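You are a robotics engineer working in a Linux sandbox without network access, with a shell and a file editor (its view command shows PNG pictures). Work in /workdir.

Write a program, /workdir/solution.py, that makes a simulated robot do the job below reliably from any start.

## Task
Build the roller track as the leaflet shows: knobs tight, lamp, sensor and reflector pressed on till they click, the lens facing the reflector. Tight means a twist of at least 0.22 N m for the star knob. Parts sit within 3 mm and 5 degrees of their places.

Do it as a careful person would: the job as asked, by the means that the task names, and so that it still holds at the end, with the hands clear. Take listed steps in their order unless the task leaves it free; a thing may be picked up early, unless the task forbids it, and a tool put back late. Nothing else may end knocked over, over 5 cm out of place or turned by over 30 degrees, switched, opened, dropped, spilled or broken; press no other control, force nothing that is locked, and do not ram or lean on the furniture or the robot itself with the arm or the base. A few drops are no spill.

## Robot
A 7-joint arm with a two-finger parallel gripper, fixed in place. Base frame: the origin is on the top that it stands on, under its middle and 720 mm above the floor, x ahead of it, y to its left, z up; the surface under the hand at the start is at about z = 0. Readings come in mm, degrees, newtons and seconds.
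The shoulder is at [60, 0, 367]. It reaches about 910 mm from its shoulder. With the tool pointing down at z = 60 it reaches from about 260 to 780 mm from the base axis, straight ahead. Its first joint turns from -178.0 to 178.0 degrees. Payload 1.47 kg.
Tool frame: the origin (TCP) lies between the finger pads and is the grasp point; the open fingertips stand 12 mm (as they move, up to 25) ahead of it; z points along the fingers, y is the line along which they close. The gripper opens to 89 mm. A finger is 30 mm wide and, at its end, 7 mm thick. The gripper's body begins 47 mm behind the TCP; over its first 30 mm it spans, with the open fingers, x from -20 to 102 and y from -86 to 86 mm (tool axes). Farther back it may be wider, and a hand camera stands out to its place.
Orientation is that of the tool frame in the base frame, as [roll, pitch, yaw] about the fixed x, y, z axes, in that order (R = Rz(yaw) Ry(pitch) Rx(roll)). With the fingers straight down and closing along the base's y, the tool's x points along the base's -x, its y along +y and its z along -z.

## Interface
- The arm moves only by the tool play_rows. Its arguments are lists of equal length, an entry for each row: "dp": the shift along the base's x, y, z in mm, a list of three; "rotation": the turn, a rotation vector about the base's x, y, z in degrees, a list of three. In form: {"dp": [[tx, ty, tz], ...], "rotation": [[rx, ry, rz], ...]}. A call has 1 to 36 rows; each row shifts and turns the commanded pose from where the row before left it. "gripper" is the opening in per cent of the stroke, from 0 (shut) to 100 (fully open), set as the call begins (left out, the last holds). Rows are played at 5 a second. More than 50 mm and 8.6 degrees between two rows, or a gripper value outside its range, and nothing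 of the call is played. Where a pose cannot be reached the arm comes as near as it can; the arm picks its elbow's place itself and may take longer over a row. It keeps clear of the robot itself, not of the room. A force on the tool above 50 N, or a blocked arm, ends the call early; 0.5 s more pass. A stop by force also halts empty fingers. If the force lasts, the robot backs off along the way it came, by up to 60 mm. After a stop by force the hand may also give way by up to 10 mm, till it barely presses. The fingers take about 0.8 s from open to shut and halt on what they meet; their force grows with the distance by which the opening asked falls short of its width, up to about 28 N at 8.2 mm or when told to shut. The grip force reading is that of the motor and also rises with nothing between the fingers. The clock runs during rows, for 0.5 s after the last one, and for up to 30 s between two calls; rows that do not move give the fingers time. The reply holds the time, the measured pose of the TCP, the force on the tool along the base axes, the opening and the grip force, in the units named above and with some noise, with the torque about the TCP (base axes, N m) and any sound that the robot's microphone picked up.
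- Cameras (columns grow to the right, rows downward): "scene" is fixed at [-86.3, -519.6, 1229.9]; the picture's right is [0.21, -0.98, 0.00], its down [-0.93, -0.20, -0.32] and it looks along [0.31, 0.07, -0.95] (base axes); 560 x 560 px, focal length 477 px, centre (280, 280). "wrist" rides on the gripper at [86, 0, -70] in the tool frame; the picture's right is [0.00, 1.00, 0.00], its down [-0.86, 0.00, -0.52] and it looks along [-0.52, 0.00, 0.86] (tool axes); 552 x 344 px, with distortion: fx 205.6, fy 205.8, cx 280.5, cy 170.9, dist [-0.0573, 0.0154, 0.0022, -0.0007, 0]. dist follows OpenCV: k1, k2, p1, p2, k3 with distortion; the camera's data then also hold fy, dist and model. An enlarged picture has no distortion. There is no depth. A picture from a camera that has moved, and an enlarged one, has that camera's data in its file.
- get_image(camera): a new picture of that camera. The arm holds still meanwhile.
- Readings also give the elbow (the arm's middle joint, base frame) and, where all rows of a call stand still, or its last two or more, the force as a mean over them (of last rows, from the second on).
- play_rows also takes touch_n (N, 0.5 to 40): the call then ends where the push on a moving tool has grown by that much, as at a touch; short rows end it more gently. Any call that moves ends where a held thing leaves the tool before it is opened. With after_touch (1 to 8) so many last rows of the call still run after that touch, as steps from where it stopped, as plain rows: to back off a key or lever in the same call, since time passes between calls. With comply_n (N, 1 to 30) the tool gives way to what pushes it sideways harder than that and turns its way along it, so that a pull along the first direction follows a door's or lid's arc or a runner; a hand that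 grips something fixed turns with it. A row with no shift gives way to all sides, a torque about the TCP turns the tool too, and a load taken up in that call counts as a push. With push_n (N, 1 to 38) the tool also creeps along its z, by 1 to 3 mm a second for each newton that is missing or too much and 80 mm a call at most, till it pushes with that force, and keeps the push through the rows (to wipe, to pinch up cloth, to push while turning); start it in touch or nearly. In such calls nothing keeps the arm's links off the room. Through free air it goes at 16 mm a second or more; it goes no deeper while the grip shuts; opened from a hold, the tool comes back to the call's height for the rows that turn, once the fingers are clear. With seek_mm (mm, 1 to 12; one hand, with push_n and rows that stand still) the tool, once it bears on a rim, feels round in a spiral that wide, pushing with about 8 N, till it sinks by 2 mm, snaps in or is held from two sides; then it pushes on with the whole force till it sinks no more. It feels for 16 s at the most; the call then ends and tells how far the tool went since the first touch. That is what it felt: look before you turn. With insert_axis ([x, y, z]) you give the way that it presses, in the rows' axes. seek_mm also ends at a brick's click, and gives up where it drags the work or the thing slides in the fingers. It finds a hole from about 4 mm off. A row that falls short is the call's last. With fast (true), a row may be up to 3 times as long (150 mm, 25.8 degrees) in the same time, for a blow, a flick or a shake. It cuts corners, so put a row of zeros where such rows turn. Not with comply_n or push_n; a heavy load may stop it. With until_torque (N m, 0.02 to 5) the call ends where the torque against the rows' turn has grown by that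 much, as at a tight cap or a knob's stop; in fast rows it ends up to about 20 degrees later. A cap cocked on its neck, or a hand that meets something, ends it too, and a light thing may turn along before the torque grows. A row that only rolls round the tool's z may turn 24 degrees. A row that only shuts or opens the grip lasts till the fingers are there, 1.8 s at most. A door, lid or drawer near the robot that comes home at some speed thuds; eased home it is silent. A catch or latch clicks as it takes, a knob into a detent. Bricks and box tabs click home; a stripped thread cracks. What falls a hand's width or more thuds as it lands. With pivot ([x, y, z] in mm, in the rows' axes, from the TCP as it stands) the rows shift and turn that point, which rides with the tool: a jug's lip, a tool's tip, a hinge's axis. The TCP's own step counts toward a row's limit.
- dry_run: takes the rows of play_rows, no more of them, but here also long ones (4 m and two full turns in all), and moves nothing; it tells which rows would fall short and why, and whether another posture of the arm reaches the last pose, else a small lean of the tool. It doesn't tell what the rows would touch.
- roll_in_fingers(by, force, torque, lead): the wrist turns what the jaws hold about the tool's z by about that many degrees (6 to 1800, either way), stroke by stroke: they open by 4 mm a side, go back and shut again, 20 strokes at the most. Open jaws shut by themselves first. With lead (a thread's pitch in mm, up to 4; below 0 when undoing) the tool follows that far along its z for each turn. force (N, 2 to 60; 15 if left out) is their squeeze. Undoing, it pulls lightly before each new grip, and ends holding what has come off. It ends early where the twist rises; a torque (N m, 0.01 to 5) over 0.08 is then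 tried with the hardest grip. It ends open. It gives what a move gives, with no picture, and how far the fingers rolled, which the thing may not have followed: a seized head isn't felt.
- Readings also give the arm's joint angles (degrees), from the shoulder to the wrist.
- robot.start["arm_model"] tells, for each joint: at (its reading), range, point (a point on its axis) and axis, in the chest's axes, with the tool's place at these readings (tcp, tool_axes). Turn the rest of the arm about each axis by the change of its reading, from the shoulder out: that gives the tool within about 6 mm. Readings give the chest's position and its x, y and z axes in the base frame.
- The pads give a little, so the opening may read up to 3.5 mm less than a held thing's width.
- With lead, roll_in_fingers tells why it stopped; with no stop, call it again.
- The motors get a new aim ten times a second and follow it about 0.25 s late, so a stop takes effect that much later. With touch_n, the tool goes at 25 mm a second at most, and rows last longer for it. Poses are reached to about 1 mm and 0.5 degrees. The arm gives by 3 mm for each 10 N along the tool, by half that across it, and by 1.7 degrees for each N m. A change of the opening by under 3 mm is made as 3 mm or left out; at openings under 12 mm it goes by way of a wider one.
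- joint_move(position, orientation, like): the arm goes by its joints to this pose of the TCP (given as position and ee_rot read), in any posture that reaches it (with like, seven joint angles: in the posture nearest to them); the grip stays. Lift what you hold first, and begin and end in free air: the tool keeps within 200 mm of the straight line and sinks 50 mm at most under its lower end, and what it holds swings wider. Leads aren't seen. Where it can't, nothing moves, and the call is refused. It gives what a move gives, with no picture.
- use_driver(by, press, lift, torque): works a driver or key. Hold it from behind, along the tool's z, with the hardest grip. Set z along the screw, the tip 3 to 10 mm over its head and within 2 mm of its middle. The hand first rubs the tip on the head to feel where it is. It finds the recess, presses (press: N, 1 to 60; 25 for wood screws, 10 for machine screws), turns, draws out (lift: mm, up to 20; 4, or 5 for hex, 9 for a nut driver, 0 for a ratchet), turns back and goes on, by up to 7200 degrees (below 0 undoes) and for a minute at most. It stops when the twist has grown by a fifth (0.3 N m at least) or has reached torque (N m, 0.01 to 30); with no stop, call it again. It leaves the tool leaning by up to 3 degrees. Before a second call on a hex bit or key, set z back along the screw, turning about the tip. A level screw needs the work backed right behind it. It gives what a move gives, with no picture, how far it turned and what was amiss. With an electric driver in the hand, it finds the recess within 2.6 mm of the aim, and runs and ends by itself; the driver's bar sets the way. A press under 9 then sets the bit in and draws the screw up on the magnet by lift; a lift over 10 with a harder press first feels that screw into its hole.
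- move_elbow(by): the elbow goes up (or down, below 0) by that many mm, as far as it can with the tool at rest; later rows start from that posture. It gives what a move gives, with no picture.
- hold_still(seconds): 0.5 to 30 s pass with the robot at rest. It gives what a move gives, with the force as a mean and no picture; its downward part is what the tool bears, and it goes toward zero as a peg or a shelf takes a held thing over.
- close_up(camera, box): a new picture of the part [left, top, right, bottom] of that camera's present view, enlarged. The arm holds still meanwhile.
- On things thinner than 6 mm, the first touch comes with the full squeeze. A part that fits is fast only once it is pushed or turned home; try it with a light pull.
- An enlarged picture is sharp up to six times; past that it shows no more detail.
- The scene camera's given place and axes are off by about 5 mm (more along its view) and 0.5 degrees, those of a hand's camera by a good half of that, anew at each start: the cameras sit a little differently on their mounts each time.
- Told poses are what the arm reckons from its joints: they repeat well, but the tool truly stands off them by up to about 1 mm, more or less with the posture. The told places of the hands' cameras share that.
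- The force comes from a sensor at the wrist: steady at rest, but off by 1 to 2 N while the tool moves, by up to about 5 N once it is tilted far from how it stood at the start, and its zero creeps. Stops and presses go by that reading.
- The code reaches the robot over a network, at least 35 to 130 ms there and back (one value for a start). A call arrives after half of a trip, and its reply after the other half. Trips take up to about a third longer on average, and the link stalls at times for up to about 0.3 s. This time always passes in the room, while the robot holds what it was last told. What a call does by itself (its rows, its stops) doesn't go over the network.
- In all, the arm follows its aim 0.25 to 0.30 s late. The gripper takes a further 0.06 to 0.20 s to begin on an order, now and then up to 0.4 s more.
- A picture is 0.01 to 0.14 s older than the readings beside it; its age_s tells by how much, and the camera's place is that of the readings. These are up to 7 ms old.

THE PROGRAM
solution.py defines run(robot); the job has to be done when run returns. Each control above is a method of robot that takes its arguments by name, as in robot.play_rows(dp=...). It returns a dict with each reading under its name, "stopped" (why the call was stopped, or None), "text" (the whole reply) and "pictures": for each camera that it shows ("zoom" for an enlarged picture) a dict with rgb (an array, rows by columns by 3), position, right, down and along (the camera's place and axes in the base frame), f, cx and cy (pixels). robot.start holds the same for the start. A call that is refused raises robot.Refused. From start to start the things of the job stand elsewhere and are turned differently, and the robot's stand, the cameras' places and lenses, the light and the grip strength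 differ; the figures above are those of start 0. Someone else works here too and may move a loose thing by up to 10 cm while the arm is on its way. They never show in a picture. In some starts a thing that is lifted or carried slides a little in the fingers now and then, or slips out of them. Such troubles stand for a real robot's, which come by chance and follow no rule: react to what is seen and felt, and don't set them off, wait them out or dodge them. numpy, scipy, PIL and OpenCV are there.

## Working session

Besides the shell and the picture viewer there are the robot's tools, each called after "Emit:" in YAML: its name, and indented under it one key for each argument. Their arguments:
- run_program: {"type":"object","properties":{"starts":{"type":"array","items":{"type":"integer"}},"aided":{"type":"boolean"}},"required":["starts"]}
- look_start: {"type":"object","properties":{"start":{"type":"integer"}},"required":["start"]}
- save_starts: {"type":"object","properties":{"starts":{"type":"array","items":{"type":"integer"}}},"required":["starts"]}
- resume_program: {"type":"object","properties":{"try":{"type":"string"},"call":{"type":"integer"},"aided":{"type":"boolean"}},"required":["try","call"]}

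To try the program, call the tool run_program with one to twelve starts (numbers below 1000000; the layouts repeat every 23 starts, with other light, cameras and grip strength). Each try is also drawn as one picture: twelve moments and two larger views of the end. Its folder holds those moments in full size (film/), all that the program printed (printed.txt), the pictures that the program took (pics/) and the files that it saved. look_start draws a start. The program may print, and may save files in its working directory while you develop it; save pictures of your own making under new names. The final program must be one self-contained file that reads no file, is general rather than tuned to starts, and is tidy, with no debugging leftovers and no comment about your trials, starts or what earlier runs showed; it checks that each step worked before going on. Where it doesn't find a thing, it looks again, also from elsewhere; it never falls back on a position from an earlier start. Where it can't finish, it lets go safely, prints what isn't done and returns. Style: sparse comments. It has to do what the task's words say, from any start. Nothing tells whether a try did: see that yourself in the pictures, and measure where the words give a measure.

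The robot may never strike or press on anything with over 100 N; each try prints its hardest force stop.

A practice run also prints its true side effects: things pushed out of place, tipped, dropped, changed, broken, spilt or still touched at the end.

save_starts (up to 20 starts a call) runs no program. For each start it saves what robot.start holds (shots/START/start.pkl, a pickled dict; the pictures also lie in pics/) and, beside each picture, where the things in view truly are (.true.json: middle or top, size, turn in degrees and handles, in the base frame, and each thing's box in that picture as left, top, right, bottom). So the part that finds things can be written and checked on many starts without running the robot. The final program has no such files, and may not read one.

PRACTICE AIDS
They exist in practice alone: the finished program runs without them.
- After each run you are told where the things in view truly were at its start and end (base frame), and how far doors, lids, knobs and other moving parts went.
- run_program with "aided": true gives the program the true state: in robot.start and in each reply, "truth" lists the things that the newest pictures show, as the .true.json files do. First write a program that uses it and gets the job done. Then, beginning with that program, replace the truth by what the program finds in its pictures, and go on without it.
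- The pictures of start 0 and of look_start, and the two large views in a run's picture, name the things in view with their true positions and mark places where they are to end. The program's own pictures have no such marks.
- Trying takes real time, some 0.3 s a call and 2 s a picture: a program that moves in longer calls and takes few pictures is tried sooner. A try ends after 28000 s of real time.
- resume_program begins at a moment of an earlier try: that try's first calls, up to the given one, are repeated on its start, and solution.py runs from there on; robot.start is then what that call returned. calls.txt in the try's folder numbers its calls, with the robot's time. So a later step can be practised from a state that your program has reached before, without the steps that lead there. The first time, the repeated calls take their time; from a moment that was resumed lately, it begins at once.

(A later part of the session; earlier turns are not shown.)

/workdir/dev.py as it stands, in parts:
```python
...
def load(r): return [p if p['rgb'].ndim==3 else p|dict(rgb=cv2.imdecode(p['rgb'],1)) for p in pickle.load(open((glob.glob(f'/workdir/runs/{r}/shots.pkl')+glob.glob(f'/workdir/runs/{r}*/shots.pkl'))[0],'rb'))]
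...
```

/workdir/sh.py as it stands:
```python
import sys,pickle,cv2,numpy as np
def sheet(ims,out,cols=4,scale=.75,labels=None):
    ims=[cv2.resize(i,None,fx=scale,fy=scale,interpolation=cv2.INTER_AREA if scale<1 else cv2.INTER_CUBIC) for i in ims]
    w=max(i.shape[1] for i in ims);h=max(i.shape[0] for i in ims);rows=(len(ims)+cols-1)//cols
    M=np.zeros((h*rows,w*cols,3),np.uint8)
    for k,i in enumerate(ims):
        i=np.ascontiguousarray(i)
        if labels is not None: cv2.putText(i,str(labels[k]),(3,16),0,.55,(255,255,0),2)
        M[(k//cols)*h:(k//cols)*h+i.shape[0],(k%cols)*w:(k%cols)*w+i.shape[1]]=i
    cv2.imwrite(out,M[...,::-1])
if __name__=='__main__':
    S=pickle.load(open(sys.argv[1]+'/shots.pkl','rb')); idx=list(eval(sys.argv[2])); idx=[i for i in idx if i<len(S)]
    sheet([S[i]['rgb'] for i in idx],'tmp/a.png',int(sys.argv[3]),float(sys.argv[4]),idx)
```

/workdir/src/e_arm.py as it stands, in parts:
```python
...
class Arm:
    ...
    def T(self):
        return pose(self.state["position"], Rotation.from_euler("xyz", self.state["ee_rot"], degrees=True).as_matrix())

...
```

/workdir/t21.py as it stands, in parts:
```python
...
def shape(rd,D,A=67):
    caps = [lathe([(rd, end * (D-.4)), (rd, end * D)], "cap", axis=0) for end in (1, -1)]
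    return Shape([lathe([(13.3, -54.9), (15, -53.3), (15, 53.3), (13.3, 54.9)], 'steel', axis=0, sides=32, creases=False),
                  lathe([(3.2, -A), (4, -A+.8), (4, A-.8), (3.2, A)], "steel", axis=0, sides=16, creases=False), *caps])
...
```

```bash
cd /workdir && python3 ls.py 017_start4 | cut -c1-170 | head -120
```

```text
 frame [283.6 -289.3] -89.8
 known 16
STEP 0 steel roller calls 57 t 79.9
 grasp brake roller cost 0.9 hold [0. 0. 0.] open 44 direct False z [-0. -0.01 -1. ] rest 0
 sight#24 brake roller [287.2 -220.8 13.9] moved [-0.1 0.9 -0.1 -0. -1.4 0. ] score 0.85
  hand#25 H0 0.1 0.3 -0.5 0.5 0.94
 park brake roller at [4. -370. 15.] up [0. 0. 1.] z [-0. 0.01 -1. ]
  hand#26 H0 -0.2 0.2 -0.3 0.1 0.97
 grasp star knob cost 1.0 hold [0. 0. 28.] open 52 direct False z [-0. 0. -1.] rest 0
 sight#27 star knob [314.7 -353.3 17.5] moved [-0.4 0.3 0. 0. 0. 0.8] score 0.96
  hand#28 H0 -0.9 0.1 0.8 0. 0.99
 park star knob at [134. -570. 0.] up [0. 0. 1.] z [0. 0. -1.]
  hand#29 H0 -0.2 0.3 -0.1 0. 0.94
 grasp star knob cost 13.7 hold [0. 0. 28.] open 39 direct False z [0.31 0.03 -0.95] rest 0
 sight#30 star knob [313.7 -452.2 17.5] moved [-0.2 0.5 0. 0. 0. 0.9] score 0.85
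TROUBLE the fingers missed the star knob
 known 16
 lump star knob [313. -455. 18.] up [0. 0. 1.] fill 0.84 score 0.90 others [(0.89, 0), (0.62, 2), (0.53, 0), (0.5, 2)]
 lump star knob [314. -459. 38.] up [-0.27 -0.28 -0.92] fill 0.79 score 0.42 others [(0.41, 2), (0.36, 2), (0.32, 2), (0.31, 1)]
 examined star knob [313.4 -455.2 17.5] up [0. 0. 1.] yaw 147 [0.9, 0.42]
 grasp star knob cost 11.4 hold [0. 0. 28.] open 39 direct False z [0.2 -0.11 -0.97] rest 0
 sight#38 star knob [313.1 -455.4 17.5] moved [0.2 0.3 -0. -0. 0. 0.1] score 0.91
TROUBLE the fingers met something
 known 16
 lump star knob [313. -455. 18.] up [0. 0. 1.] fill 0.84 score 0.90 others [(0.89, 0), (0.73, 0), (0.62, 2), (0.46, 2)]
 lump star knob [314. -460. 38.] up [0.39 -0.1 -0.92] fill 0.81 score 0.38 others [(0.35, 2), (0.33, 1), (0.3, 1), (0.29, 2)]
 examined star knob [313.4 -455.4 17.5] up [0. 0. 1.] yaw 87 [0.9, 0.38]
 grasp star knob cost 12.6 hold [0. 0. 28.] open 39 direct False z [0.3 -0.21 -0.93] rest 0
 sight#46 star knob [313.2 -455.2 17.5] moved [0.1 0.3 -0. -0. 0. 0. ] score 0.96
  hand#47 H2 -5.3 -0.2 8.6 -26.3 0.45
 park star knob at [34. -550. 0.] up [0. 0. 1.] z [0.06 -0.24 -0.97]
TROUBLE there is no clear way
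  hand#48 H0 0.1 -0.1 -0.3 -0. 0.47
 park star knob at [34. -550. 0.] up [0. 0. 1.] z [0.06 -0.24 -0.97]
  hand#49 H0 0.4 -0.3 -0.3 0. 0.40
 lump brake roller [-4. -373. 16.] up [-0. 0. 1.] fill 0.88 score 0.94 others []
 lump brake roller [26. -541. 27.] up [-0.96 0. 0.28] fill 0.36 score 0.07 others [(0.03, 0)]
 lump brake roller [135. -572. 30.] up [0.87 0. 0.5 ] fill 0.29 score 0.04 others [(0.04, 0), (0.01, 0)]
 lump brake roller [92. -477. 40.] up [-0.88 0. 0.47] fill 0.30 score 0.08 others [(0.06, 0), (0.05, 0), (0.04, 0)]
 lump brake roller [-4. -372. 15.] up [-0. 0. 1.] fill 0.89 score 0.96 others []
 lump brake roller [97. -506. 21.] up [0.41 0. 0.91] fill 0.22 score 0.02 others [(0.03, 0), (0.02, 0), (0.01, 0)]
 examined brake roller [-4.4 -372.3 15.1] up [-0. 0. 1.] yaw 105 [0.96, 0.02]
 lump star knob [27. -542. 15.] up [0.86 -0.51 -0.01] fill 0.87 score 0.92 others [(0.91, 1), (0.69, 1), (0.68, 1), (0.65, 1)]
 lump star knob [-5. -370. 28.] up [-0.14 0.04 -0.99] fill 0.67 score 0.28 others [(0.27, 1), (0.25, 1), (0.23, 1), (0.22, 2)]
 lump star knob [132. -570. 38.] up [0.18 0.16 -0.97] fill 0.71 score 0.98 others [(0.96, 2), (0.91, 2), (0.9, 2), (0.78, 0)]
 lump star knob [93. -477. 40.] up [0.12 0.21 -0.97] fill 0.68 score 0.93 others [(0.9, 2), (0.87, 2), (0.86, 2), (0.54, 0)]
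 lump star knob [134. -571. 18.] up [0. 0. 1.] fill 0.47 score 0.97 others [(0.9, 0), (0.75, 0), (0.42, 2), (0.32, 2)]
 lump star knob [138. -478. 109.] up [0.96 -0.28 -0.01] fill 0.27 score 0.12 others [(0.16, 1), (0.16, 0), (0.15, 0), (0.14, 1)]
 examined star knob [134. -570.9 17.5] up [0. 0. 1.] yaw -30 [0.97, 0.12]
 known 16
 grasp steel roller cost 2.0 hold [0. 0. 0.] open 52 direct True z [-0.1 0.1 -0.99] rest 0
 sight#60 steel roller [59.7 -195. 13.3] moved [1. -0.3 -0.8 -0. -2.4 0.6] score 0.67
  hand#61 H0 0.7 0.3 -1.8 1.5 0.75
  hand#62 H0 -0.3 -0.3 0. 0.1 0.77
 touch [-0.7 -0.0 0.5]
 confirm#63 steel roller off [-0.8 -0.4 0. 0. 0. 0.1] quality 0.78 tones 0.76
STEP 1 steel roller calls 211 t 413.4
 grasp steel roller cost 1.7 hold [0. 0. 0.] open 52 direct True z [0.03 0. -1. ] rest 0
 sight#64 steel roller [400.8 34. 21.2] moved [0.2 -1.4 1.2 -0. 1.1 -0.1] score 0.51
  hand#65 H0 -0.8 -0.3 0.8 -0.7 0.81
  hand#66 H0 0.2 -0.2 -0.5 0.5 0.77
 touch [0.4 -0.2 0.6]
 confirm#67 steel roller off [0.5 -0.9 0. 0. 0. -0.2] quality 0.86 tones 0.83
STEP 2 steel roller calls 231 t 449.2
 grasp steel roller cost 2.4 hold [0. 0. 0.] open 52 direct True z [-0.09 0. -1. ] rest 0
 sight#68 steel roller [244.3 95.4 21.5] moved [0.3 -0.1 1.8 0. 0.8 0.3] score 0.68
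  hand#69 H0 -0.3 -0.2 -0.3 -0.1 0.76
  hand#70 H0 0.1 0. -0. 0.3 0.77
 touch [0.1 -0.4 0.3]
 confirm#71 steel roller off [-0.3 -0.4 0. 0. 0. -0.1] quality 0.75 tones 0.77
STEP 3 steel roller calls 251 t 485.5
 grasp steel roller cost 2.4 hold [0. 0. 0.] open 52 direct True z [0.01 -0.07 -1. ] rest 0
 sight#72 steel roller [419.5 142.6 19.9] moved [-0.3 2.7 0.9 -0.2 0.5 2.6] score 0.65
  hand#73 H0 -0.1 -0.5 0.1 0.3 0.86
  hand#74 H0 -0.4 -0.2 -0.3 0.4 0.85
 touch [0.3 0.2 1.3]
 confirm#75 steel roller off [0.4 0.8 0. 0. 0. -0. ] quality 0.73 tones 0.74
STEP 4 steel roller calls 270 t 522.0
 drag steel roller cost 40.0 by [100. -3. 0.]
 sight#76 steel roller [324. -82.5 16.2] moved [-1.1 1.2 -0.2 0.1 2.5 1.4] score 0.25
 lump steel roller [305. -200. 74.] up [0.11 0. 0.99] fill 0.56 score 0.17 others [(0.12, 0), (0.11, 0)]
 lump steel roller [324. -83. 14.] up [0.01 -0. 1. ] fill 0.68 score 0.51 others [(0.5, 0), (0.49, 0)]
 examined steel roller [323.9 -82.8 13.9] up [0.01 -0. 1. ] yaw -0 [0.51, 0.17]
 lump steel roller [425. -86. 15.] up [0. -0. 1.] fill 0.70 score 0.60 others [(0.59, 0), (0.58, 0)]
 lump steel roller [305. -171. 79.] up [-0.54 0. 0.84] fill 0.28 score 0.07 others [(0.06, 0), (0.05, 0), (0.03, 0)]
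 examined steel roller [425.2 -86. 14.6] up [0. -0. 1.] yaw -1 [0.6, 0.07]
 grasp steel roller cost 4.5 hold [0. 0. 0.] open 52 direct True z [0. -0. -1.] rest 0
 sight#83 steel roller [424.9 -85.9 15.2] moved [-0.3 0.1 0.6 0. -0.8 0.1] score 0.37
TROUBLE the fingers met something
 known 12
 lump steel roller [425. -86. 15.] up [-0. 0. 1.] fill 0.71 score 0.59 others [(0.58, 0)]
 lump steel roller [335. -158. 101.] up [-0.89 0. 0.45] fill 0.28 score 0.03 others [(0.03, 0), (0.02, 0)]
 examined steel roller [425.1 -86.1 14.6] up [-0. 0. 1.] yaw 179 [0.59, 0.03]
 grasp steel roller cost 4.9 hold [0. 0. 0.] open 44 direct True z [0.01 0.14 -0.99] rest 0
 sight#91 steel roller [425.2 -85.8 15.2] moved [-0.1 -0.3 0.7 0. -0.7 -0.2] score 0.56
  hand#92 H0 -0. 0. 0.7 -0.3 0.70
  hand#93 H0 -0.3 0.4 0. -0.1 0.72
 touch [-0.0 0.4 -0.0]
 confirm#94 steel roller off [0.1 0.1 0. 0. 0. -0. ] quality 0.86 tones 0.74
STEP 5 brake roller calls 342 t 679.6
 grasp brake roller cost 0.8 hold [0. 0. 0.] open 52 direct True z [0. -0. -1.] rest 0
 sight#95 brake roller [-4.4 -371.9 13.7] moved [0.4 -0.1 -1.4 -0. -1.4 0. ] score 0.91
  hand#96 H0 -1.2 0.2 -0.1 1. 0.96
  hand#97 H0 0.1 -0.3 0.2 -0.3 0.99
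 touch [-0.3 0.2 -0.1]
 confirm#98 brake roller off [0.3 -0.2 0. 0. 0. 0.4] quality 0.87 tones 0.99
STEP 6 guide rail calls 361 t 712.4
 grasp guide rail cost 1.0 hold [0. -20. 14.] open 26 direct True z [0. 0. -1.] rest 0
 sight#99 guide rail [432.3 -635.6 11. ] moved [0.6 -1.1 0. 0. 0. 0.2] score 1.00
  hand#100 H0 0.5 -0.1 0.4 -0.2 0.99
  hand#101 H0 -0.4 0.4 0.1 0.3 0.80
 touch [0.5 -0.4 0.3]
 confirm#102 guide rail off [0.2 0.3 0. 0. 0. -0.1] quality 1.00 tones 1.00
STEP 7 guide rail calls 380 t 746.5
 grasp guide rail cost 5.5 hold [0. -20. 14.] open 13 direct True z [-0.1 0.01 -0.99] rest 0
 sight#103 guide rail [428.7 -271.4 11. ] moved [-0.1 -0.3 0. 0. 0. -0. ] score 0.93
  hand#104 H0 -0.9 -0.4 -1.9 0.5 0.98
  hand#105 H0 0.1 0.5 0.3 -0.1 0.99
 touch [0.1 -0.3 0.6]
 confirm#106 guide rail off [-0.1 -0.3 0. 0. 0. -0.2] quality 1.00 tones 0.99
```

```bash
cd /workdir && python3 - <<'E'
import cv2,numpy as np
a=cv2.imread('start0/pics/000_scene.png'); b=cv2.imread('runs/017_start0/film/09_485s.png'); c=cv2.imread('runs/017_start0/film/10_677s.png')
print(a.shape,b.shape)
h=560
ims=[cv2.resize(i,(int(i.shape[1]*h/i.shape[0]),h)) for i in (a,c)]
cv2.imwrite('/tmp/v.png',np.hstack(ims))
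E
grep -n -A14 'grasp star knob cost 13.7' runs/017_start4/log.txt | grep -v '# pic' | cut -c1-260 | tail -14; grep -n -B9 'TROUBLE the fingers met' runs/017_start4/log.txt | grep -E '\. |TROUB' | cut -c1-250
```

```text
(560, 560, 3) (400, 640, 3)
139:  grasp star knob cost 13.7 hold [ 0.  0. 28.] open 39 direct False z [ 0.31  0.03 -0.95] rest 0
140-    . 162.4 play_ [149.4 115.3 16.1] {'gripper': 43.8} p[283.0 -455.6 122.6] r[-162.5 0.0 -84.4] F[-0.3 -0.1 0.5] T[0.0 0.01 0.01] w39.2/0.0 q[-69 25 1 123 33 31 -12]  
141-    . 163.6 hold_  {'seconds': 0.5} p[283.0 -455.7 122.0] r[-162.4 0.1 -84.4] F[-0.16 0.01 0.17] T[0.01 -0.03 0.02] w38.7/0.0 q[-69 25 1 123 33 31 -12]  
143-  sight star knob [ 313.7 -452.2   17.5] moved [-0.2  0.5  0.   0.   0.   0.9] score 0.85
144-  grasp star knob cost 13.6 hold [ 0.  0. 28.] open 39 direct False z [ 0.31  0.04 -0.95] rest 0
145-    . 170.8 play_ [0.2 -0.0 0.3] {'gripper': 43.8} p[283.5 -455.7 123.1] r[-161.9 0.2 -83.3] F[-0.3 0.0 0.1] T[-0.01 -0.02 0.01] w38.7/0.0 q[-70 25 2 123 33 32 -13]  
146-    . 172.9 play_ [8.9 1.0 -29.3] {'touch_n': 6} p[292.6 -454.3 93.7] r[-161.9 -0.2 -83.3] F[-0.3 0.2 0.3] T[-0.03 -0.02 0.0] w38.7/0.0 q[-70 29 3 122 35 28 -15]  
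147-    . 175.4 play_ [13.7 1.3 -42.7] {'touch_n': 6} p[305.2 -453.3 50.6] r[-161.9 -0.2 -83.4] F[-1.3 -0.7 0.6] T[-0.03 0.06 -0.04] w38.7/0.0 q[-70 36 5 119 38 23 -17]  
148-    . 176.7 play_ [0.0 0.0 0.0] {'gripper': 0.0} p[307.1 -457.4 60.4] r[-161.4 -0.7 -83.3] F[-0.32 0.57 5.91] T[-0.19 -0.17 -0.02] w8.0/21.7 q[-70 35 5 119 38 24 -17]  
149-    . 179.0 play_ [0.0 0.0 0.0] {'gripper': 43.8} p[307.8 -458.0 64.4] r[-161.5 -0.6 -83.2] F[0.73 1.7 1.21] T[0.05 0.02 -0.02] w38.4/0.1 q[-70 35 5 119 38 24 -17]  
150-TROUBLE the fingers missed the star knob
151-    . 181.8 play_ [-15.8 -1.4 47.4] {'touch_n': 12} p[289.6 -454.3 98.3] r[-162.1 0.0 -83.3] F[-0.2 -0.3 0.0] T[0.04 0.0 0.01] w38.7/0.0 q[-69 28 2 122 35 29 -15]  
152-    . 185.7 play_ [24.3 1.6 211.7] {'gripper': 100.0} p[314.3 -452.9 310.0] r[-179.9 -0.1 19.7] F[0.0 0.0 0.1] T[-0.01 0.0 0.01] w88.3/0.1 q[-65 10 5 107 -1 63 -80]  
153-    . 186.8 hold_  {'seconds': 0.5} p[314.1 -453.0 309.7] r[-179.9 -0.1 19.5] F[-0.24 0.19 0.25] T[-0.05 -0.03 0.0] w88.3/0.1 q[-65 10 5 107 -1 63 -80]  
177-  grasp star knob cost 11.4 hold [ 0.  0. 28.] open 39 direct False z [ 0.2  -0.11 -0.97] rest 0
178-    . 224.9 play_ [-34.8 -11.5 -32.8] {'gripper': 43.8} p[293.1 -444.2 124.1] r[-167.7 -6.3 -93.0] F[0.2 -0.2 0.2] T[0.04 0.04 0.01] w38.4/0.1 q[-63 21 1 131 24 18 7]  
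179-    . 226.1 hold_  {'seconds': 0.5} p[293.2 -444.2 124.2] r[-167.7 -6.3 -92.8] F[0.13 -0.03 0.09] T[-0.01 0.01 0.0] w38.4/0.1 q[-63 21 1 131 24 18 7]  
181-  sight star knob [ 313.1 -455.4   17.5] moved [ 0.2  0.3 -0.  -0.   0.   0.1] score 0.91
182-  grasp star knob cost 9.7 hold [ 0.  0. 28.] open 39 direct False z [ 0.2  -0.11 -0.97] rest 0
183-    . 229.6 play_ [-0.1 0.1 0.3] {'gripper': 43.8} p[293.2 -444.2 124.1] r[-167.9 -5.8 -93.3] F[0.0 0.0 0.2] T[0.0 0.01 0.01] w38.4/0.1 q[-63 21 0 131 24 18 8]  
184-    . 231.6 play_ [5.9 -3.4 -28.8] {'touch_n': 6} p[299.1 -447.1 95.2] r[-168.4 -6.0 -92.7] F[0.1 0.0 0.7] T[0.0 0.05 0.01] w38.4/0.0 q[-63 27 1 129 25 15 7]  
185-    . 234.2 play_ [9.2 -5.6 -43.7] {'touch_n': 6} p[306.6 -452.7 61.0] r[-167.9 -5.7 -92.9] F[-0.2 0.3 1.3] T[0.03 0.02 0.02] w38.4/0.0 q[-65 33 4 126 27 11 4] stopped in row 6: the force on the tool changed by as much as was asked; the commanded
186:TROUBLE the fingers met something
459-  grasp steel roller cost 4.5 hold [0. 0. 0.] open 52 direct True z [ 0. -0. -1.] rest 0
460-    . 602.6 play_ [16.4 19.8 -46.6] {'gripper': 58.4} p[425.4 -85.7 106.3] r[-179.9 0.0 -1.6] F[-0.3 0.0 0.3] T[0.0 -0.03 0.0] w52.0/0.2 q[-18 10 4 149 -2 21 -10]  
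461-    . 603.7 hold_  {'seconds': 0.5} p[425.7 -85.8 106.5] r[-179.9 0.0 -1.7] F[-0.24 0.02 0.35] T[-0.01 -0.03 0.0] w52.0/0.1 q[-18 10 4 149 -2 21 -10]  
463-  sight steel roller [424.9 -85.9  15.2] moved [-0.3  0.1  0.6  0.  -0.8  0.1] score 0.37
464-  grasp steel roller cost 3.6 hold [0. 0. 0.] open 52 direct True z [ 0.02 -0.   -1.  ] rest 0
465-    . 605.7 play_ [-2.2 -0.0 0.4] {'gripper': 58.4} p[423.6 -86.4 106.6] r[179.7 -0.9 -1.0] F[-0.4 0.1 0.3] T[-0.02 -0.03 0.01] w52.0/0.0 q[-18 10 4 150 -2 19 -11]  
466-    . 607.7 play_ [0.4 0.6 -29.7] {'touch_n': 6} p[424.2 -85.3 77.0] r[-179.8 -0.7 -1.0] F[-0.3 0.0 0.1] T[-0.01 -0.03 0.01] w52.0/0.1 q[-18 16 4 149 -3 14 -10]  
467-    . 610.4 play_ [0.4 -0.6 -45.1] {'touch_n': 6} p[424.2 -85.5 36.6] r[-180.0 -0.9 -1.4] F[0.2 0.3 0.3] T[-0.03 0.05 0.01] w52.0/0.2 q[-16 25 2 147 -4 7 -9] stopped in row 6: the force on the tool changed by as much as was asked; the commanded p
468:TROUBLE the fingers met something
```

View /tmp/v.png

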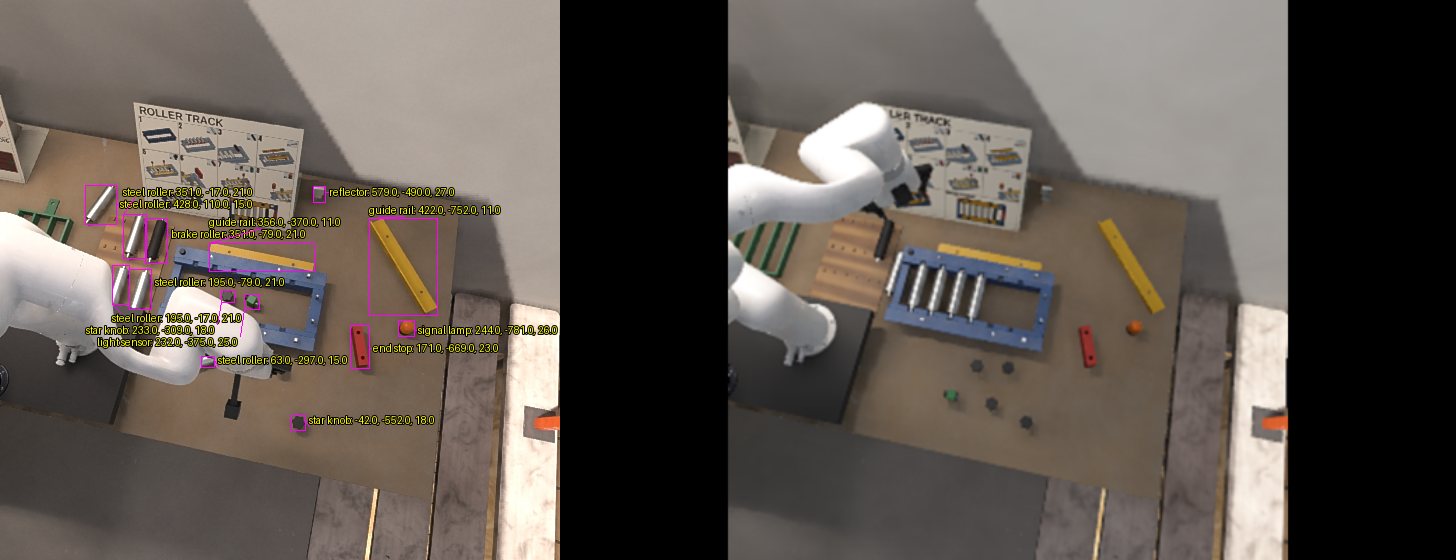

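```bash
cd /workdir && cat dev.py && python3 - <<'E'
import pickle,glob,numpy as np,cv2
from dev import *
ims=[]
for s in (0,2,3,4,5,6):
    d=pickle.load(open(f'runs/017_start{s}/state00.pkl','rb')); g=d['ground']; xy=g['chart']['xy']; top=g['top']>0
    P=xy[top]; out=[]
    for y in (-700,-500,-300,-100,100,300):
        m=np.abs(P[:,1]-y)<4; out.append(int(P[m,0].max()) if m.any() else None)
    print(s,out,[(l,T[:2,3].round().tolist(),round(np.degrees(np.arctan2(T[1,0],T[0,0])))) for l,T in d['fixtures']], d['frame'][:2,3].round())
E
ls shots | wc -l
```

```text
import glob,pickle,numpy as np,cv2
from sh import sheet
np.set_printoptions(precision=2,suppress=True,linewidth=170)
def source(): return '\n\n'.join(open(f).read() for f in sorted(glob.glob('/workdir/src/*.py')))
def load(r): return [p if p['rgb'].ndim==3 else p|dict(rgb=cv2.imdecode(p['rgb'],1)) for p in pickle.load(open((glob.glob(f'/workdir/runs/{r}/shots.pkl')+glob.glob(f'/workdir/runs/{r}*/shots.pkl'))[0],'rb'))]
for f in sorted(glob.glob('/workdir/src/*.py')): exec(compile(open(f).read(),f,'exec'))
def draw(v,items,k=1,blockers=()):
    im=cv2.resize(v.rgb,None,fx=k,fy=k,interpolation=cv2.INTER_CUBIC).copy()
    for shape,T in items:
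        eye=put(inv(T),v.eye); P,_,_,_,_,con=shape.outline(eye,5*norm(eye-shape.centre)/v.f/k); P=put(T,P)
        ok=~v.hidden(P,blockers)&(put(inv(v.T),P)[:,2]>20); uv=(v.project(P[ok])+.5)*k-.5
        for (a,b),c in zip(uv,con[ok]):
            if 0<=a<im.shape[1] and 0<=b<im.shape[0]: cv2.circle(im,(int(a*16),int(b*16)),12,(0,255,0) if c else (255,0,255),-1,cv2.LINE_AA,4)
    return im
from truth import TRUTH, frame_of
def views_of(r):
    out=[]
    for p in load(r):
        v=View(p,p.get('mount'),p['tool'],p['width']); v.table=p.get('table',np.zeros(3)); out.append(v)
    return out
def true_pose(n,x,y,z,yaw):
    if 'roller' in n: return flat(x,y,z,yaw+90)
    if n=='light sensor': return flat(x,y,0,yaw)@pose((0,-2.5,0))
    return flat(x,y,0,yaw)
def crop(v,items,centre,half=90,size=300,blockers=()):
    s=v.f/norm(v.eye-centre); k=size/(2*half*s); c=(v.project(centre)+.5)*k-.5
    im=draw(v,items,k,blockers); return cv2.getRectSubPix(im,(size,size),(float(c[0]),float(c[1])))
0 [643, 643, 648, 648, 648, 648] [(True, [451.0, -225.0], -89), (False, [273.0, -17.0], 0)] [ 233. -340.]
2 [698, 698, 698, 698, 698, 698] [(True, [501.0, -215.0], -89), (False, [324.0, 32.0], 0)] [ 284. -291.]
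3 [698, 698, 698, 698, 698, 698] [(True, [497.0, -135.0], -89), (False, [323.0, 132.0], 0)] [ 283. -191.]
4 [698, 698, 698, 698, 698, 698] [(True, [502.0, -201.0], -90), (False, [323.0, 34.0], 0)] [ 284. -289.]
5 [691, 691, 696, 696, 696, 696] [(True, [499.0, -204.0], -90), (False, [322.0, 32.0], 0)] [ 282. -290.]
6 [691, 931, 1066, 1086, 886, 691] [(True, [545.0, 151.0], -45), (False, [276.0, 181.0], 45)] [477. -76.]
12
```

```bash
cd /workdir && python3 - <<'E'
import pickle,cv2,numpy as np
ims=[]
for s in range(12):
    d=pickle.load(open(f'shots/{s}/start.pkl','rb')); im=d['pictures']['scene']['rgb'][...,::-1].copy()
    cv2.putText(im,str(s),(10,40),0,1.2,(0,255,255),2); ims.append(cv2.resize(im,(380,380)))
cv2.imwrite('/tmp/v.png',np.vstack([np.hstack(ims[i:i+4]) for i in (0,4,8)]))
E
```

```text
(no output)
```

View /tmp/v.png

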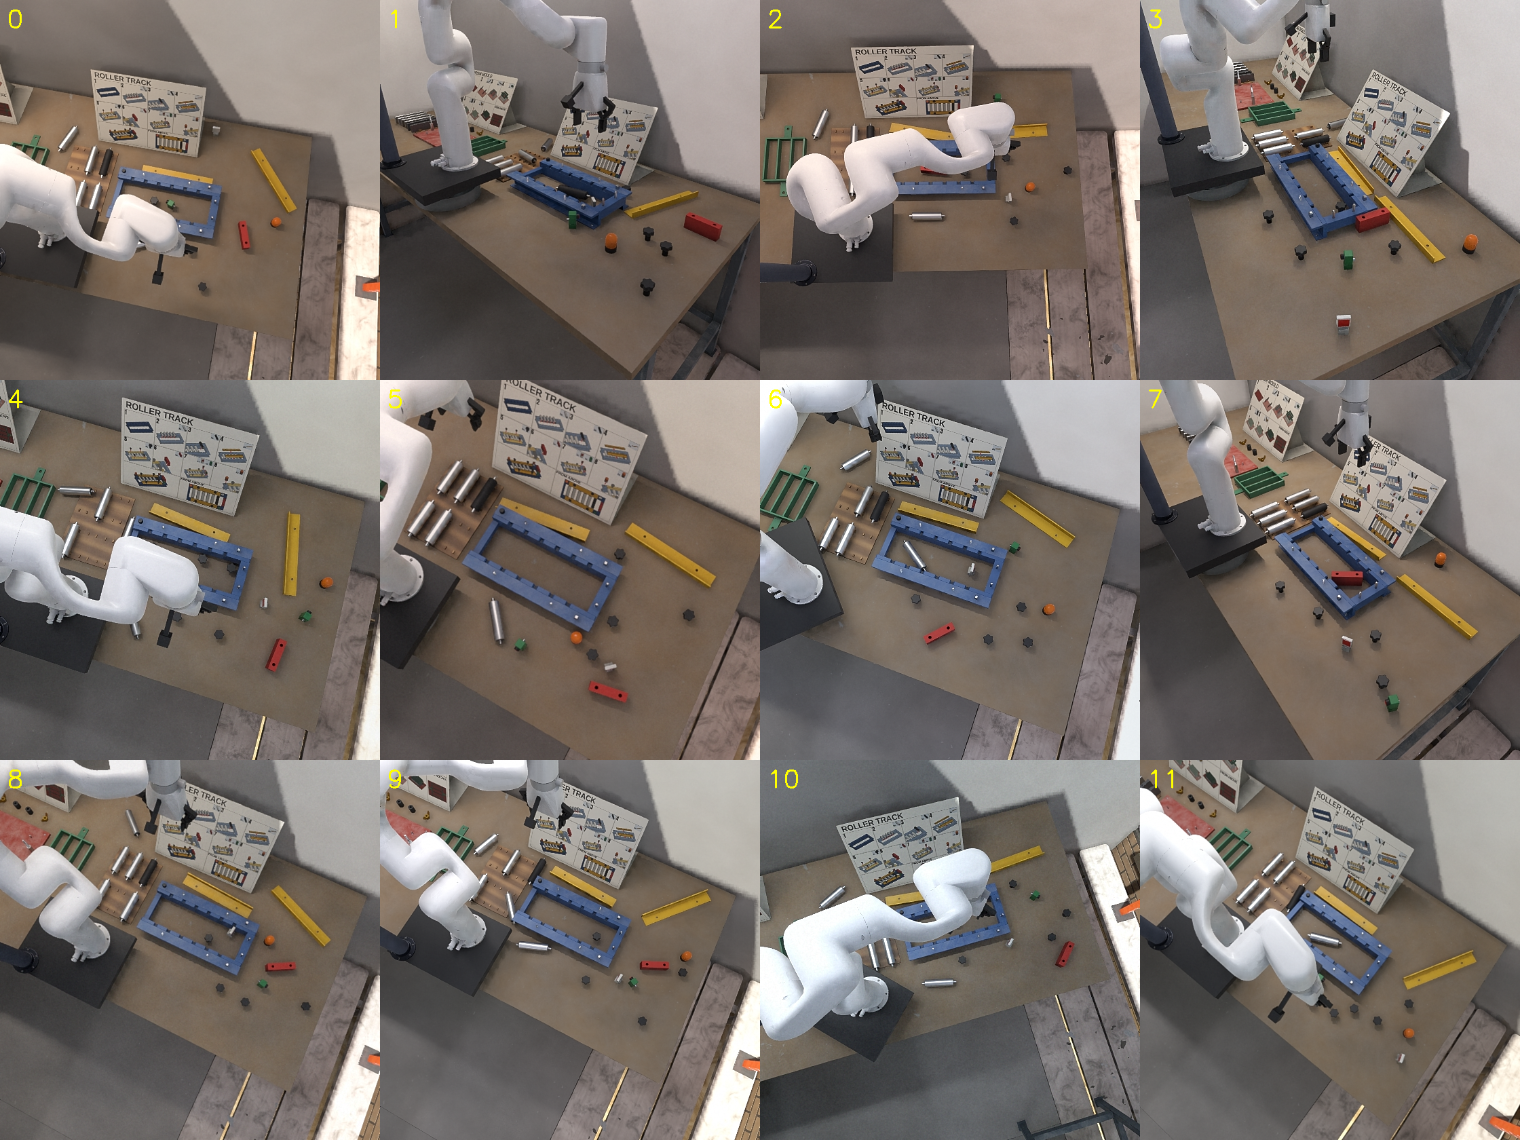

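```bash
cd /workdir && grep -n -E '^  check' runs/017_start4/log.txt | head -32 | cut -c1-90 | paste - - ; sed -n '/in hand star knob change \[ *-5.3/,/lump brake/p' runs/017_start4/log.txt | grep -E '^    \. |park|TROUB' | cut -c1-200 | head -14; python3 ls.py 017_start4 'STEP 8' | head -30
```

```text
160:  check steel roller [  58. -195.   14.] score 0.67	161:  check star knob [ 106. -332.   18.] score 0.92
162:  check star knob [ 313. -455.   18.] score 0.80	196:  check steel roller [  58. -194.   13.] score 0.69
197:  check star knob [ 107. -331.   18.] score 0.92	198:  check star knob [ 313. -455.   18.] score 0.77
256:  check end stop [  88. -664.   22.] score 0.98	257:  check steel roller [  59. -197.   16.] score 0.78
258:  check brake roller [   0. -370.   16.] score 0.26	259:  check star knob [  95. -475.   18.] score 0.93
260:  check star knob [ 134. -571.   18.] score 0.95	261:  check star knob [ 107. -331.   18.] score 0.89
262:  check star knob [  35. -546.   18.] score 0.19	479:  check steel roller [425. -86.  13.] score 0.54
775:  check star knob [ 369. -199.   74.] score 0.75	933:  check star knob [ 370. -199.   74.] score 0.73
1096:  check star knob [ 370. -199.   75.] score 0.77	1251:  check star knob [ 370. -199.   74.] score 0.74
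  park star knob at [  34. -550.    0.] up [0. 0. 1.] z [ 0.06 -0.24 -0.97]
TROUBLE there is no clear way
    . 305.2 play_ [0.0 0.0 30.6] {'touch_n': 12} p[283.8 -434.0 150.4] r[162.1 12.4 86.8] F[0.2 -0.2 -0.4] T[0.03 0.05 0.0] w32.3/27.0 q[-51 15 -10 137 53 13 161]  
    . 306.4 hold_  {'seconds': 0.5} p[283.8 -434.0 150.2] r[162.2 12.4 86.8] F[0.12 -0.09 -0.25] T[-0.01 0.03 -0.01] w32.3/27.0 q[-51 15 -10 137 53 13 161]  
  park star knob at [  34. -550.    0.] up [0. 0. 1.] z [ 0.06 -0.24 -0.97]
    . 315.0 play_ [-250.6 -112.7 -39.5] {} p[32.8 -546.5 110.5] r[179.7 -14.7 -74.9] F[-0.1 0.1 0.2] T[0.01 0.0 0.01] w32.3/27.2 q[-102 29 9 124 2 14 -23]  
    . 316.1 hold_  {'seconds': 0.5} p[32.9 -546.5 110.8] r[179.7 -14.7 -75.0] F[0.08 0.05 -0.02] T[0.01 0.04 0.0] w32.3/26.8 q[-102 29 9 124 2 14 -23]  
    . 317.3 play_ [0.2 0.1 -0.4] {} p[32.9 -547.8 110.9] r[179.7 -14.2 -74.9] F[0.0 0.2 0.3] T[-0.02 0.02 0.01] w32.3/27.0 q[-102 29 8 123 2 15 -22]  
    . 320.5 play_ [0.2 1.4 -58.5] {'touch_n': 4} p[32.8 -545.3 51.6] r[-179.8 -14.1 -75.1] F[-0.1 0.0 -0.2] T[0.0 0.0 0.02] w32.3/27.2 q[-102 38 8 121 2 8 -23]  
    . 321.8 play_ [0.0 0.0 0.0] {'gripper': 56.2} p[33.0 -545.3 51.6] r[-179.7 -14.1 -75.1] F[0.06 0.05 0.0] T[0.0 0.04 0.01] w49.9/0.1 q[-102 38 8 121 2 8 -23]  
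    . 323.7 play_ [-4.1 14.0 58.2] {} p[29.7 -531.5 110.0] r[-179.8 -14.1 -75.1] F[-0.1 -0.1 0.2] T[0.01 -0.01 0.0] w49.9/0.0 q[-106 28 11 126 1 13 -22]  
    . 326.4 play_ [4.3 -18.1 200.0] {'gripper': 100.0} p[34.5 -549.7 310.0] r[179.9 0.0 -12.8] F[0.1 -0.1 -0.2] T[0.01 0.04 0.02] w88.8/0.0 q[-110 17 19 99 -6 65 -76]  
    . 327.5 hold_  {'seconds': 0.5} p[34.1 -549.6 309.6] r[180.0 0.0 -12.9] F[0.01 0.05 -0.1] T[0.0 -0.01 0.02] w88.8/0.1 q[-110 17 19 99 -6 65 -76]  
    . 332.9 play_ [-0.1 -0.0 0.4] {'gripper': 100.0} p[34.0 -549.5 309.6] r[180.0 0.0 -172.4] F[0.0 -0.1 0.2] T[0.0 0.02 0.01] w88.8/0.0 q[-94 16 2 99 -1 64 80]  
STEP 8 star knob calls 399 t 782.1
 grasp star knob cost -0.0 hold [0. 0. 28.] open 52 direct True z [-0. -0. -1.] rest 0
 sight#107 star knob [106.2 -331.1 17.5] moved [-0.1 0.7 0. 0. 0. 0.2] score 0.97
  hand#108 H0 -0.1 0.2 0.3 -0. 0.99
  hand#109 H0 -0.3 -0.1 0.2 -0. 0.91
 touch [1.1 -0.5 10.7]
 felt [-0.1 -1.0 6.2]
 twists [-0.16, -0.17, -0.21, -0.25, -0.33, -0.39] 30.1
 twists [-0.32, -0.48, -0.48, -0.54, -0.55, -0.59] 30.4
 twists [-0.53, -0.65, -0.69, -0.57] 31.2
 twists [-0.55, -0.53, -0.5, -0.57] 32.3
TROUBLE the knob doesn't get tight
TROUBLE a part is caught
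 known 8
 lump star knob [369. -199. 73.] up [0. -0. 1.] fill 0.70 score 0.82 others [(0.31, 2), (0.3, 2), (0.28, 2), (0.24, 2)]
 lump star knob [365. -130. 66.] up [-0.43 0.29 0.85] fill 0.26 score 0.04 others [(0.06, 2), (0.06, 1), (0.05, 2), (0.05, 1)]
 examined star knob [369.4 -199.1 73.5] up [0. -0. 1.] yaw -20 [0.82, 0.04]
 grasp star knob cost 2.1 hold [0. 0. 28.] open 52 direct True z [0. -0. -1.] rest 0
 sight#117 star knob [369.4 -199.5 73.5] moved [0.1 -0.3 -0. 0. -0. 0. ] score 0.84
 twists [-0.66, -0.61, -0.55] 31.7
 twists [-0.63, -0.64, -0.66, -0.59] 32.8
 twists [-0.57, -0.45, -0.49] 33.6
 twists [-0.41, -0.35, -0.36, -0.3, -0.2, -0.13] 32.3
 twists [-0.21, -0.17, -0.07, -0.25, -0.47, -0.66] 30.7
 twists [-0.73, -0.52] 31.7
 twists [-0.58, -0.62, -0.58, -0.57] 32.8
 twists [-0.58, -0.52, -0.48] 33.6
TROUBLE the knob doesn't get tight
TROUBLE a part is caught
 known 8
```

```bash
cd /workdir && for s in 2 3; do echo "== $s"; python3 ls.py 017_start$s '' 'STEP 8' | grep -v -E 'hand#.* H0|touch|confirm.*quality (0\.[6-9]|1)|lump' | cut -c1-140; done
```

```text
== 2
 frame [283.5 -290.7] -90.1
 known 16
STEP 0 steel roller calls 58 t 76.7
 grasp end stop cost 0.8 hold [0. 0. 30.] open 46 direct False z [-0. -0. -1.] rest 0
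 sight#24 end stop [278.7 -276.2 22.5] moved [0.8 -0. 0. 0. 0. -0. ] score 0.98
TROUBLE the fingers missed the end stop
 examined end stop [270.5 -207. 22.5] up [0. 0. 1.] yaw 87 [0.97, 0.13]
 known 16
 grasp star knob cost 0.0 hold [0. 0. 28.] open 52 direct False z [-0. -0. -1.] rest 0
 sight#32 star knob [268.1 -391.9 17.5] moved [0.5 0.8 0. 0. 0. 1.3] score 0.99
 park star knob at [93. -401. 0.] up [0. 0. 1.] z [-0. -0. -1.]
 grasp end stop cost 0.1 hold [0. 0. 30.] open 38 direct False z [-0. -0. -1.] rest 0
 sight#35 end stop [270.5 -206.9 22.5] moved [0.1 -0. 0. -0. 0. 0. ] score 1.00
 park end stop at [3. -341. 0.] up [0. 0. 1.] z [-0. -0.01 -1. ]
 grasp steel roller cost 0.1 hold [0. 0. 0.] open 52 direct True z [-0. -0.02 -1. ] rest 0
 sight#38 steel roller [101.7 -247.6 14.8] moved [0.7 0.1 0.8 0. -0.6 -0.2] score 0.88
STEP 1 steel roller calls 141 t 222.3
 grasp steel roller cost 0.2 hold [0. 0. 0.] open 52 direct True z [0. -0. -1.] rest 0
 sight#42 steel roller [472.8 167.8 15. ] moved [1.5 -0.2 -1.7 0. -5.6 -0.4] score 0.66
STEP 2 steel roller calls 160 t 259.1
 grasp steel roller cost 3.0 hold [0. 0. 0.] open 52 direct True z [-0.19 0. -0.98] rest 0
 sight#46 steel roller [245.5 32.6 21.2] moved [0.3 0.5 0.8 0. 0.7 0.1] score 0.62
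STEP 3 steel roller calls 179 t 293.1
 grasp steel roller cost 2.5 hold [0. 0. 0.] open 52 direct True z [0.02 0. -1. ] rest 0
 sight#50 steel roller [401.6 32.6 21.4] moved [0.5 0.5 2.9 -0. 0.7 -1.1] score 0.51
STEP 4 steel roller calls 198 t 326.8
 drag steel roller cost 40.0 by [100. -0. 0.]
 sight#54 steel roller [272.1 -78.9 14.1] moved [-0.2 0.1 -0.5 0. -0.4 1.1] score 0.33
 examined steel roller [283.4 -161.2 44.9] up [0. 0. 1.] yaw 0 [0.72, 0.32]
 examined steel roller [383.4 -161.6 44.9] up [0. 0. 1.] yaw 0 [0.15, 0.1]
TROUBLE the steel roller isn't where it was
 known 11
 examined steel roller [94.1 -840. 26.7] up [-0.22 -0. 0.98] yaw -8 [0.4, 0.35]
 known 11
TROUBLE the steel roller isn't in sight
 known 11
 examined steel roller [272.4 -78.8 15.4] up [-0. 0. 1.] yaw -177 [0.46, 0.4]
 known 12
 drag steel roller cost 40.0 by [100. -0. 0.]
 sight#115 steel roller [272.9 -77.8 13.5] moved [-0.6 -1. -1.8 -0. -2.4 1.2] score 0.50
 examined steel roller [360.1 -80. 14.1] up [-0.01 0. 1. ] yaw -177 [0.51, 0.21]
 drag steel roller cost 14.7 by [45. 2. 0.]
 sight#119 steel roller [359.6 -78.9 13. ] moved [0.4 -1.2 -1.1 0. 0. -0.5] score 0.62
 examined steel roller [400.3 -78.9 14.5] up [-0. 0. 1.] yaw -177 [0.48, 0.0]
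 grasp steel roller cost 6.3 hold [-15. 0. 0.] open 39 direct True z [-0. 0.14 -0.99] rest 0
 sight#123 steel roller [399.8 -79. 14.3] moved [0.5 0.1 -0.2 0. -0.3 -0. ] score 0.35
 examined steel roller [400. -78.9 14.4] up [-0.01 0. 1. ] yaw -177 [0.51, 0.05]
 grasp steel roller cost 5.9 hold [-15. 0. 0.] open 44 direct True z [0. 0.14 -0.99] rest 0
 sight#127 steel roller [400.2 -78.7 15.7] moved [-0.3 -0.2 1.3 -0. -1.5 0.2] score 0.51
STEP 5 brake roller calls 413 t 710.2
 grasp brake roller cost 1.8 hold [0. 0. 0.] open 52 direct True z [0.01 -0. -1. ] rest 0
 sight#131 brake roller [402.1 -29.5 20.9] moved [0.6 0.8 -0.1 0. 1.4 0.2] score 0.88
STEP 6 guide rail calls 433 t 746.7
 grasp guide rail cost 1.7 hold [0. -20. 14.] open 26 direct True z [0. -0. -1.] rest 0
 sight#135 guide rail [430.6 -579.8 11. ] moved [1. -0. 0. 0. 0. -0.2] score 0.99
 felt [0.2 -0.6 0.1]
STEP 7 guide rail calls 454 t 782.5
 grasp guide rail cost 6.6 hold [0. -20. 14.] open 13 direct True z [-0.2 0.04 -0.98] rest 0
 sight#139 guide rail [430.1 -247.7 11. ] moved [-0.5 0.4 0. 0. 0. -0.1] score 0.96
== 3
 frame [283.0 -190.7] -90.0
 known 16
STEP 0 steel roller calls 57 t 77.2
 grasp star knob cost 0.9 hold [0. 0. 28.] open 52 direct False z [0.1 -0.03 -0.99] rest 0
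 sight#24 star knob [306.3 -330.8 17.5] moved [0.6 -0.4 0. 0. 0. 1.7] score 0.98
 park star knob at [63. -361. 0.] up [0. 0. 1.] z [-0. 0.1 -0.99]
 grasp steel roller cost 0.9 hold [0. 0. 0.] open 52 direct True z [-0.03 -0. -1. ] rest 0
 sight#27 steel roller [560.2 175. 14.5] moved [-2.1 0.1 -2.5 0. -3.7 -0.3] score 0.58
TROUBLE the steel roller can't be fitted in this grip
 park steel roller at [563. 209. 15.] up [0. 0. 1.] z [0.02 0.03 -1. ]
 known 16
 grasp steel roller cost 0.6 hold [0. 0. 0.] open 52 direct True z [-0. -0. -1.] rest 0
 sight#35 steel roller [562.6 210.5 14.1] moved [0.9 1.1 -0.9 -0. -0.2 0.2] score 0.58
   ! 186.2 stopped in row 8: the held thing left the tool; the commanded pose is now the measured one {'stopped in row 8': 'the held thing l
TROUBLE the steel roller slipped out
 examined steel roller [551.7 214.7 14.9] up [0. 0. 1.] yaw -120 [0.58, 0.03]
 known 16
 grasp steel roller cost 0.7 hold [0. 0. 0.] open 52 direct True z [-0. -0. -1.] rest 0
 sight#43 steel roller [551.3 215.4 14.8] moved [-0.4 -0.7 -0.1 0. 0. 0.3] score 0.51
TROUBLE the fingers missed the steel roller
 examined steel roller [515.8 151.9 15. ] up [-0.01 0. 1. ] yaw 60 [0.65, 0.63]
 known 16
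 grasp steel roller cost 0.5 hold [0. 0. 0.] open 52 direct True z [-0. -0.01 -1. ] rest 0
 sight#51 steel roller [515.3 152.1 14.8] moved [-0. 0.5 -0.3 -0. 0.1 0.1] score 0.78
STEP 1 steel roller calls 181 t 301.9
 grasp steel roller cost 3.1 hold [0. 0. 0.] open 52 direct True z [-0.2 -0. -0.98] rest 0
 sight#55 steel roller [244.5 70.5 21.1] moved [-0.1 0.3 0.9 -0. 0.8 -0.3] score 0.68
STEP 2 steel roller calls 201 t 335.9
 grasp steel roller cost 1.9 hold [0. 0. 0.] open 52 direct True z [-0.09 -0. -1. ] rest 0
 sight#59 steel roller [245.1 132.7 21.5] moved [0.5 0.3 1. -0. 0.6 -0.2] score 0.61
STEP 3 steel roller calls 222 t 373.9
 grasp steel roller cost 2.7 hold [0. 0. 0.] open 52 direct True z [0.04 -0. -1. ] rest 0
 sight#63 steel roller [401.6 132.5 20.5] moved [0.7 -0.4 0.5 0. 2. 0.1] score 0.57
 sight#64 steel roller [400.4 132.5 21. ] moved [-1.2 -0. 0.5 0. -0.1 0. ] score 0.71
STEP 4 steel roller calls 248 t 426.1
 grasp steel roller cost 1.7 hold [0. 0. 0.] open 52 direct True z [0.02 0. -1. ] rest 0
 sight#68 steel roller [244.3 194.6 20.7] moved [-0.1 -0. 0.8 0. 1.4 0.1] score 0.55
STEP 5 brake roller calls 269 t 460.4
 grasp brake roller cost 1.0 hold [0. 0. 0.] open 52 direct True z [0.01 -0. -1. ] rest 0
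 sight#72 brake roller [400.6 70.4 20.4] moved [-0.5 0.3 -0.2 0. 1.4 0.3] score 0.84
STEP 6 guide rail calls 290 t 493.5
 grasp guide rail cost 1.0 hold [0. -20. 14.] open 26 direct True z [0. 0. -1.] rest 0
 sight#76 guide rail [451.4 -465. 11. ] moved [-1.3 -0.6 0. 0. 0. 0. ] score 1.00
STEP 7 guide rail calls 311 t 524.3
 grasp guide rail cost 0.3 hold [0. -20. 14.] open 26 direct True z [-0. -0. -1.] rest 0
 sight#80 guide rail [434.1 -146.4 11. ] moved [0.9 0.5 0. 0. 0. -0.1] score 1.00
```

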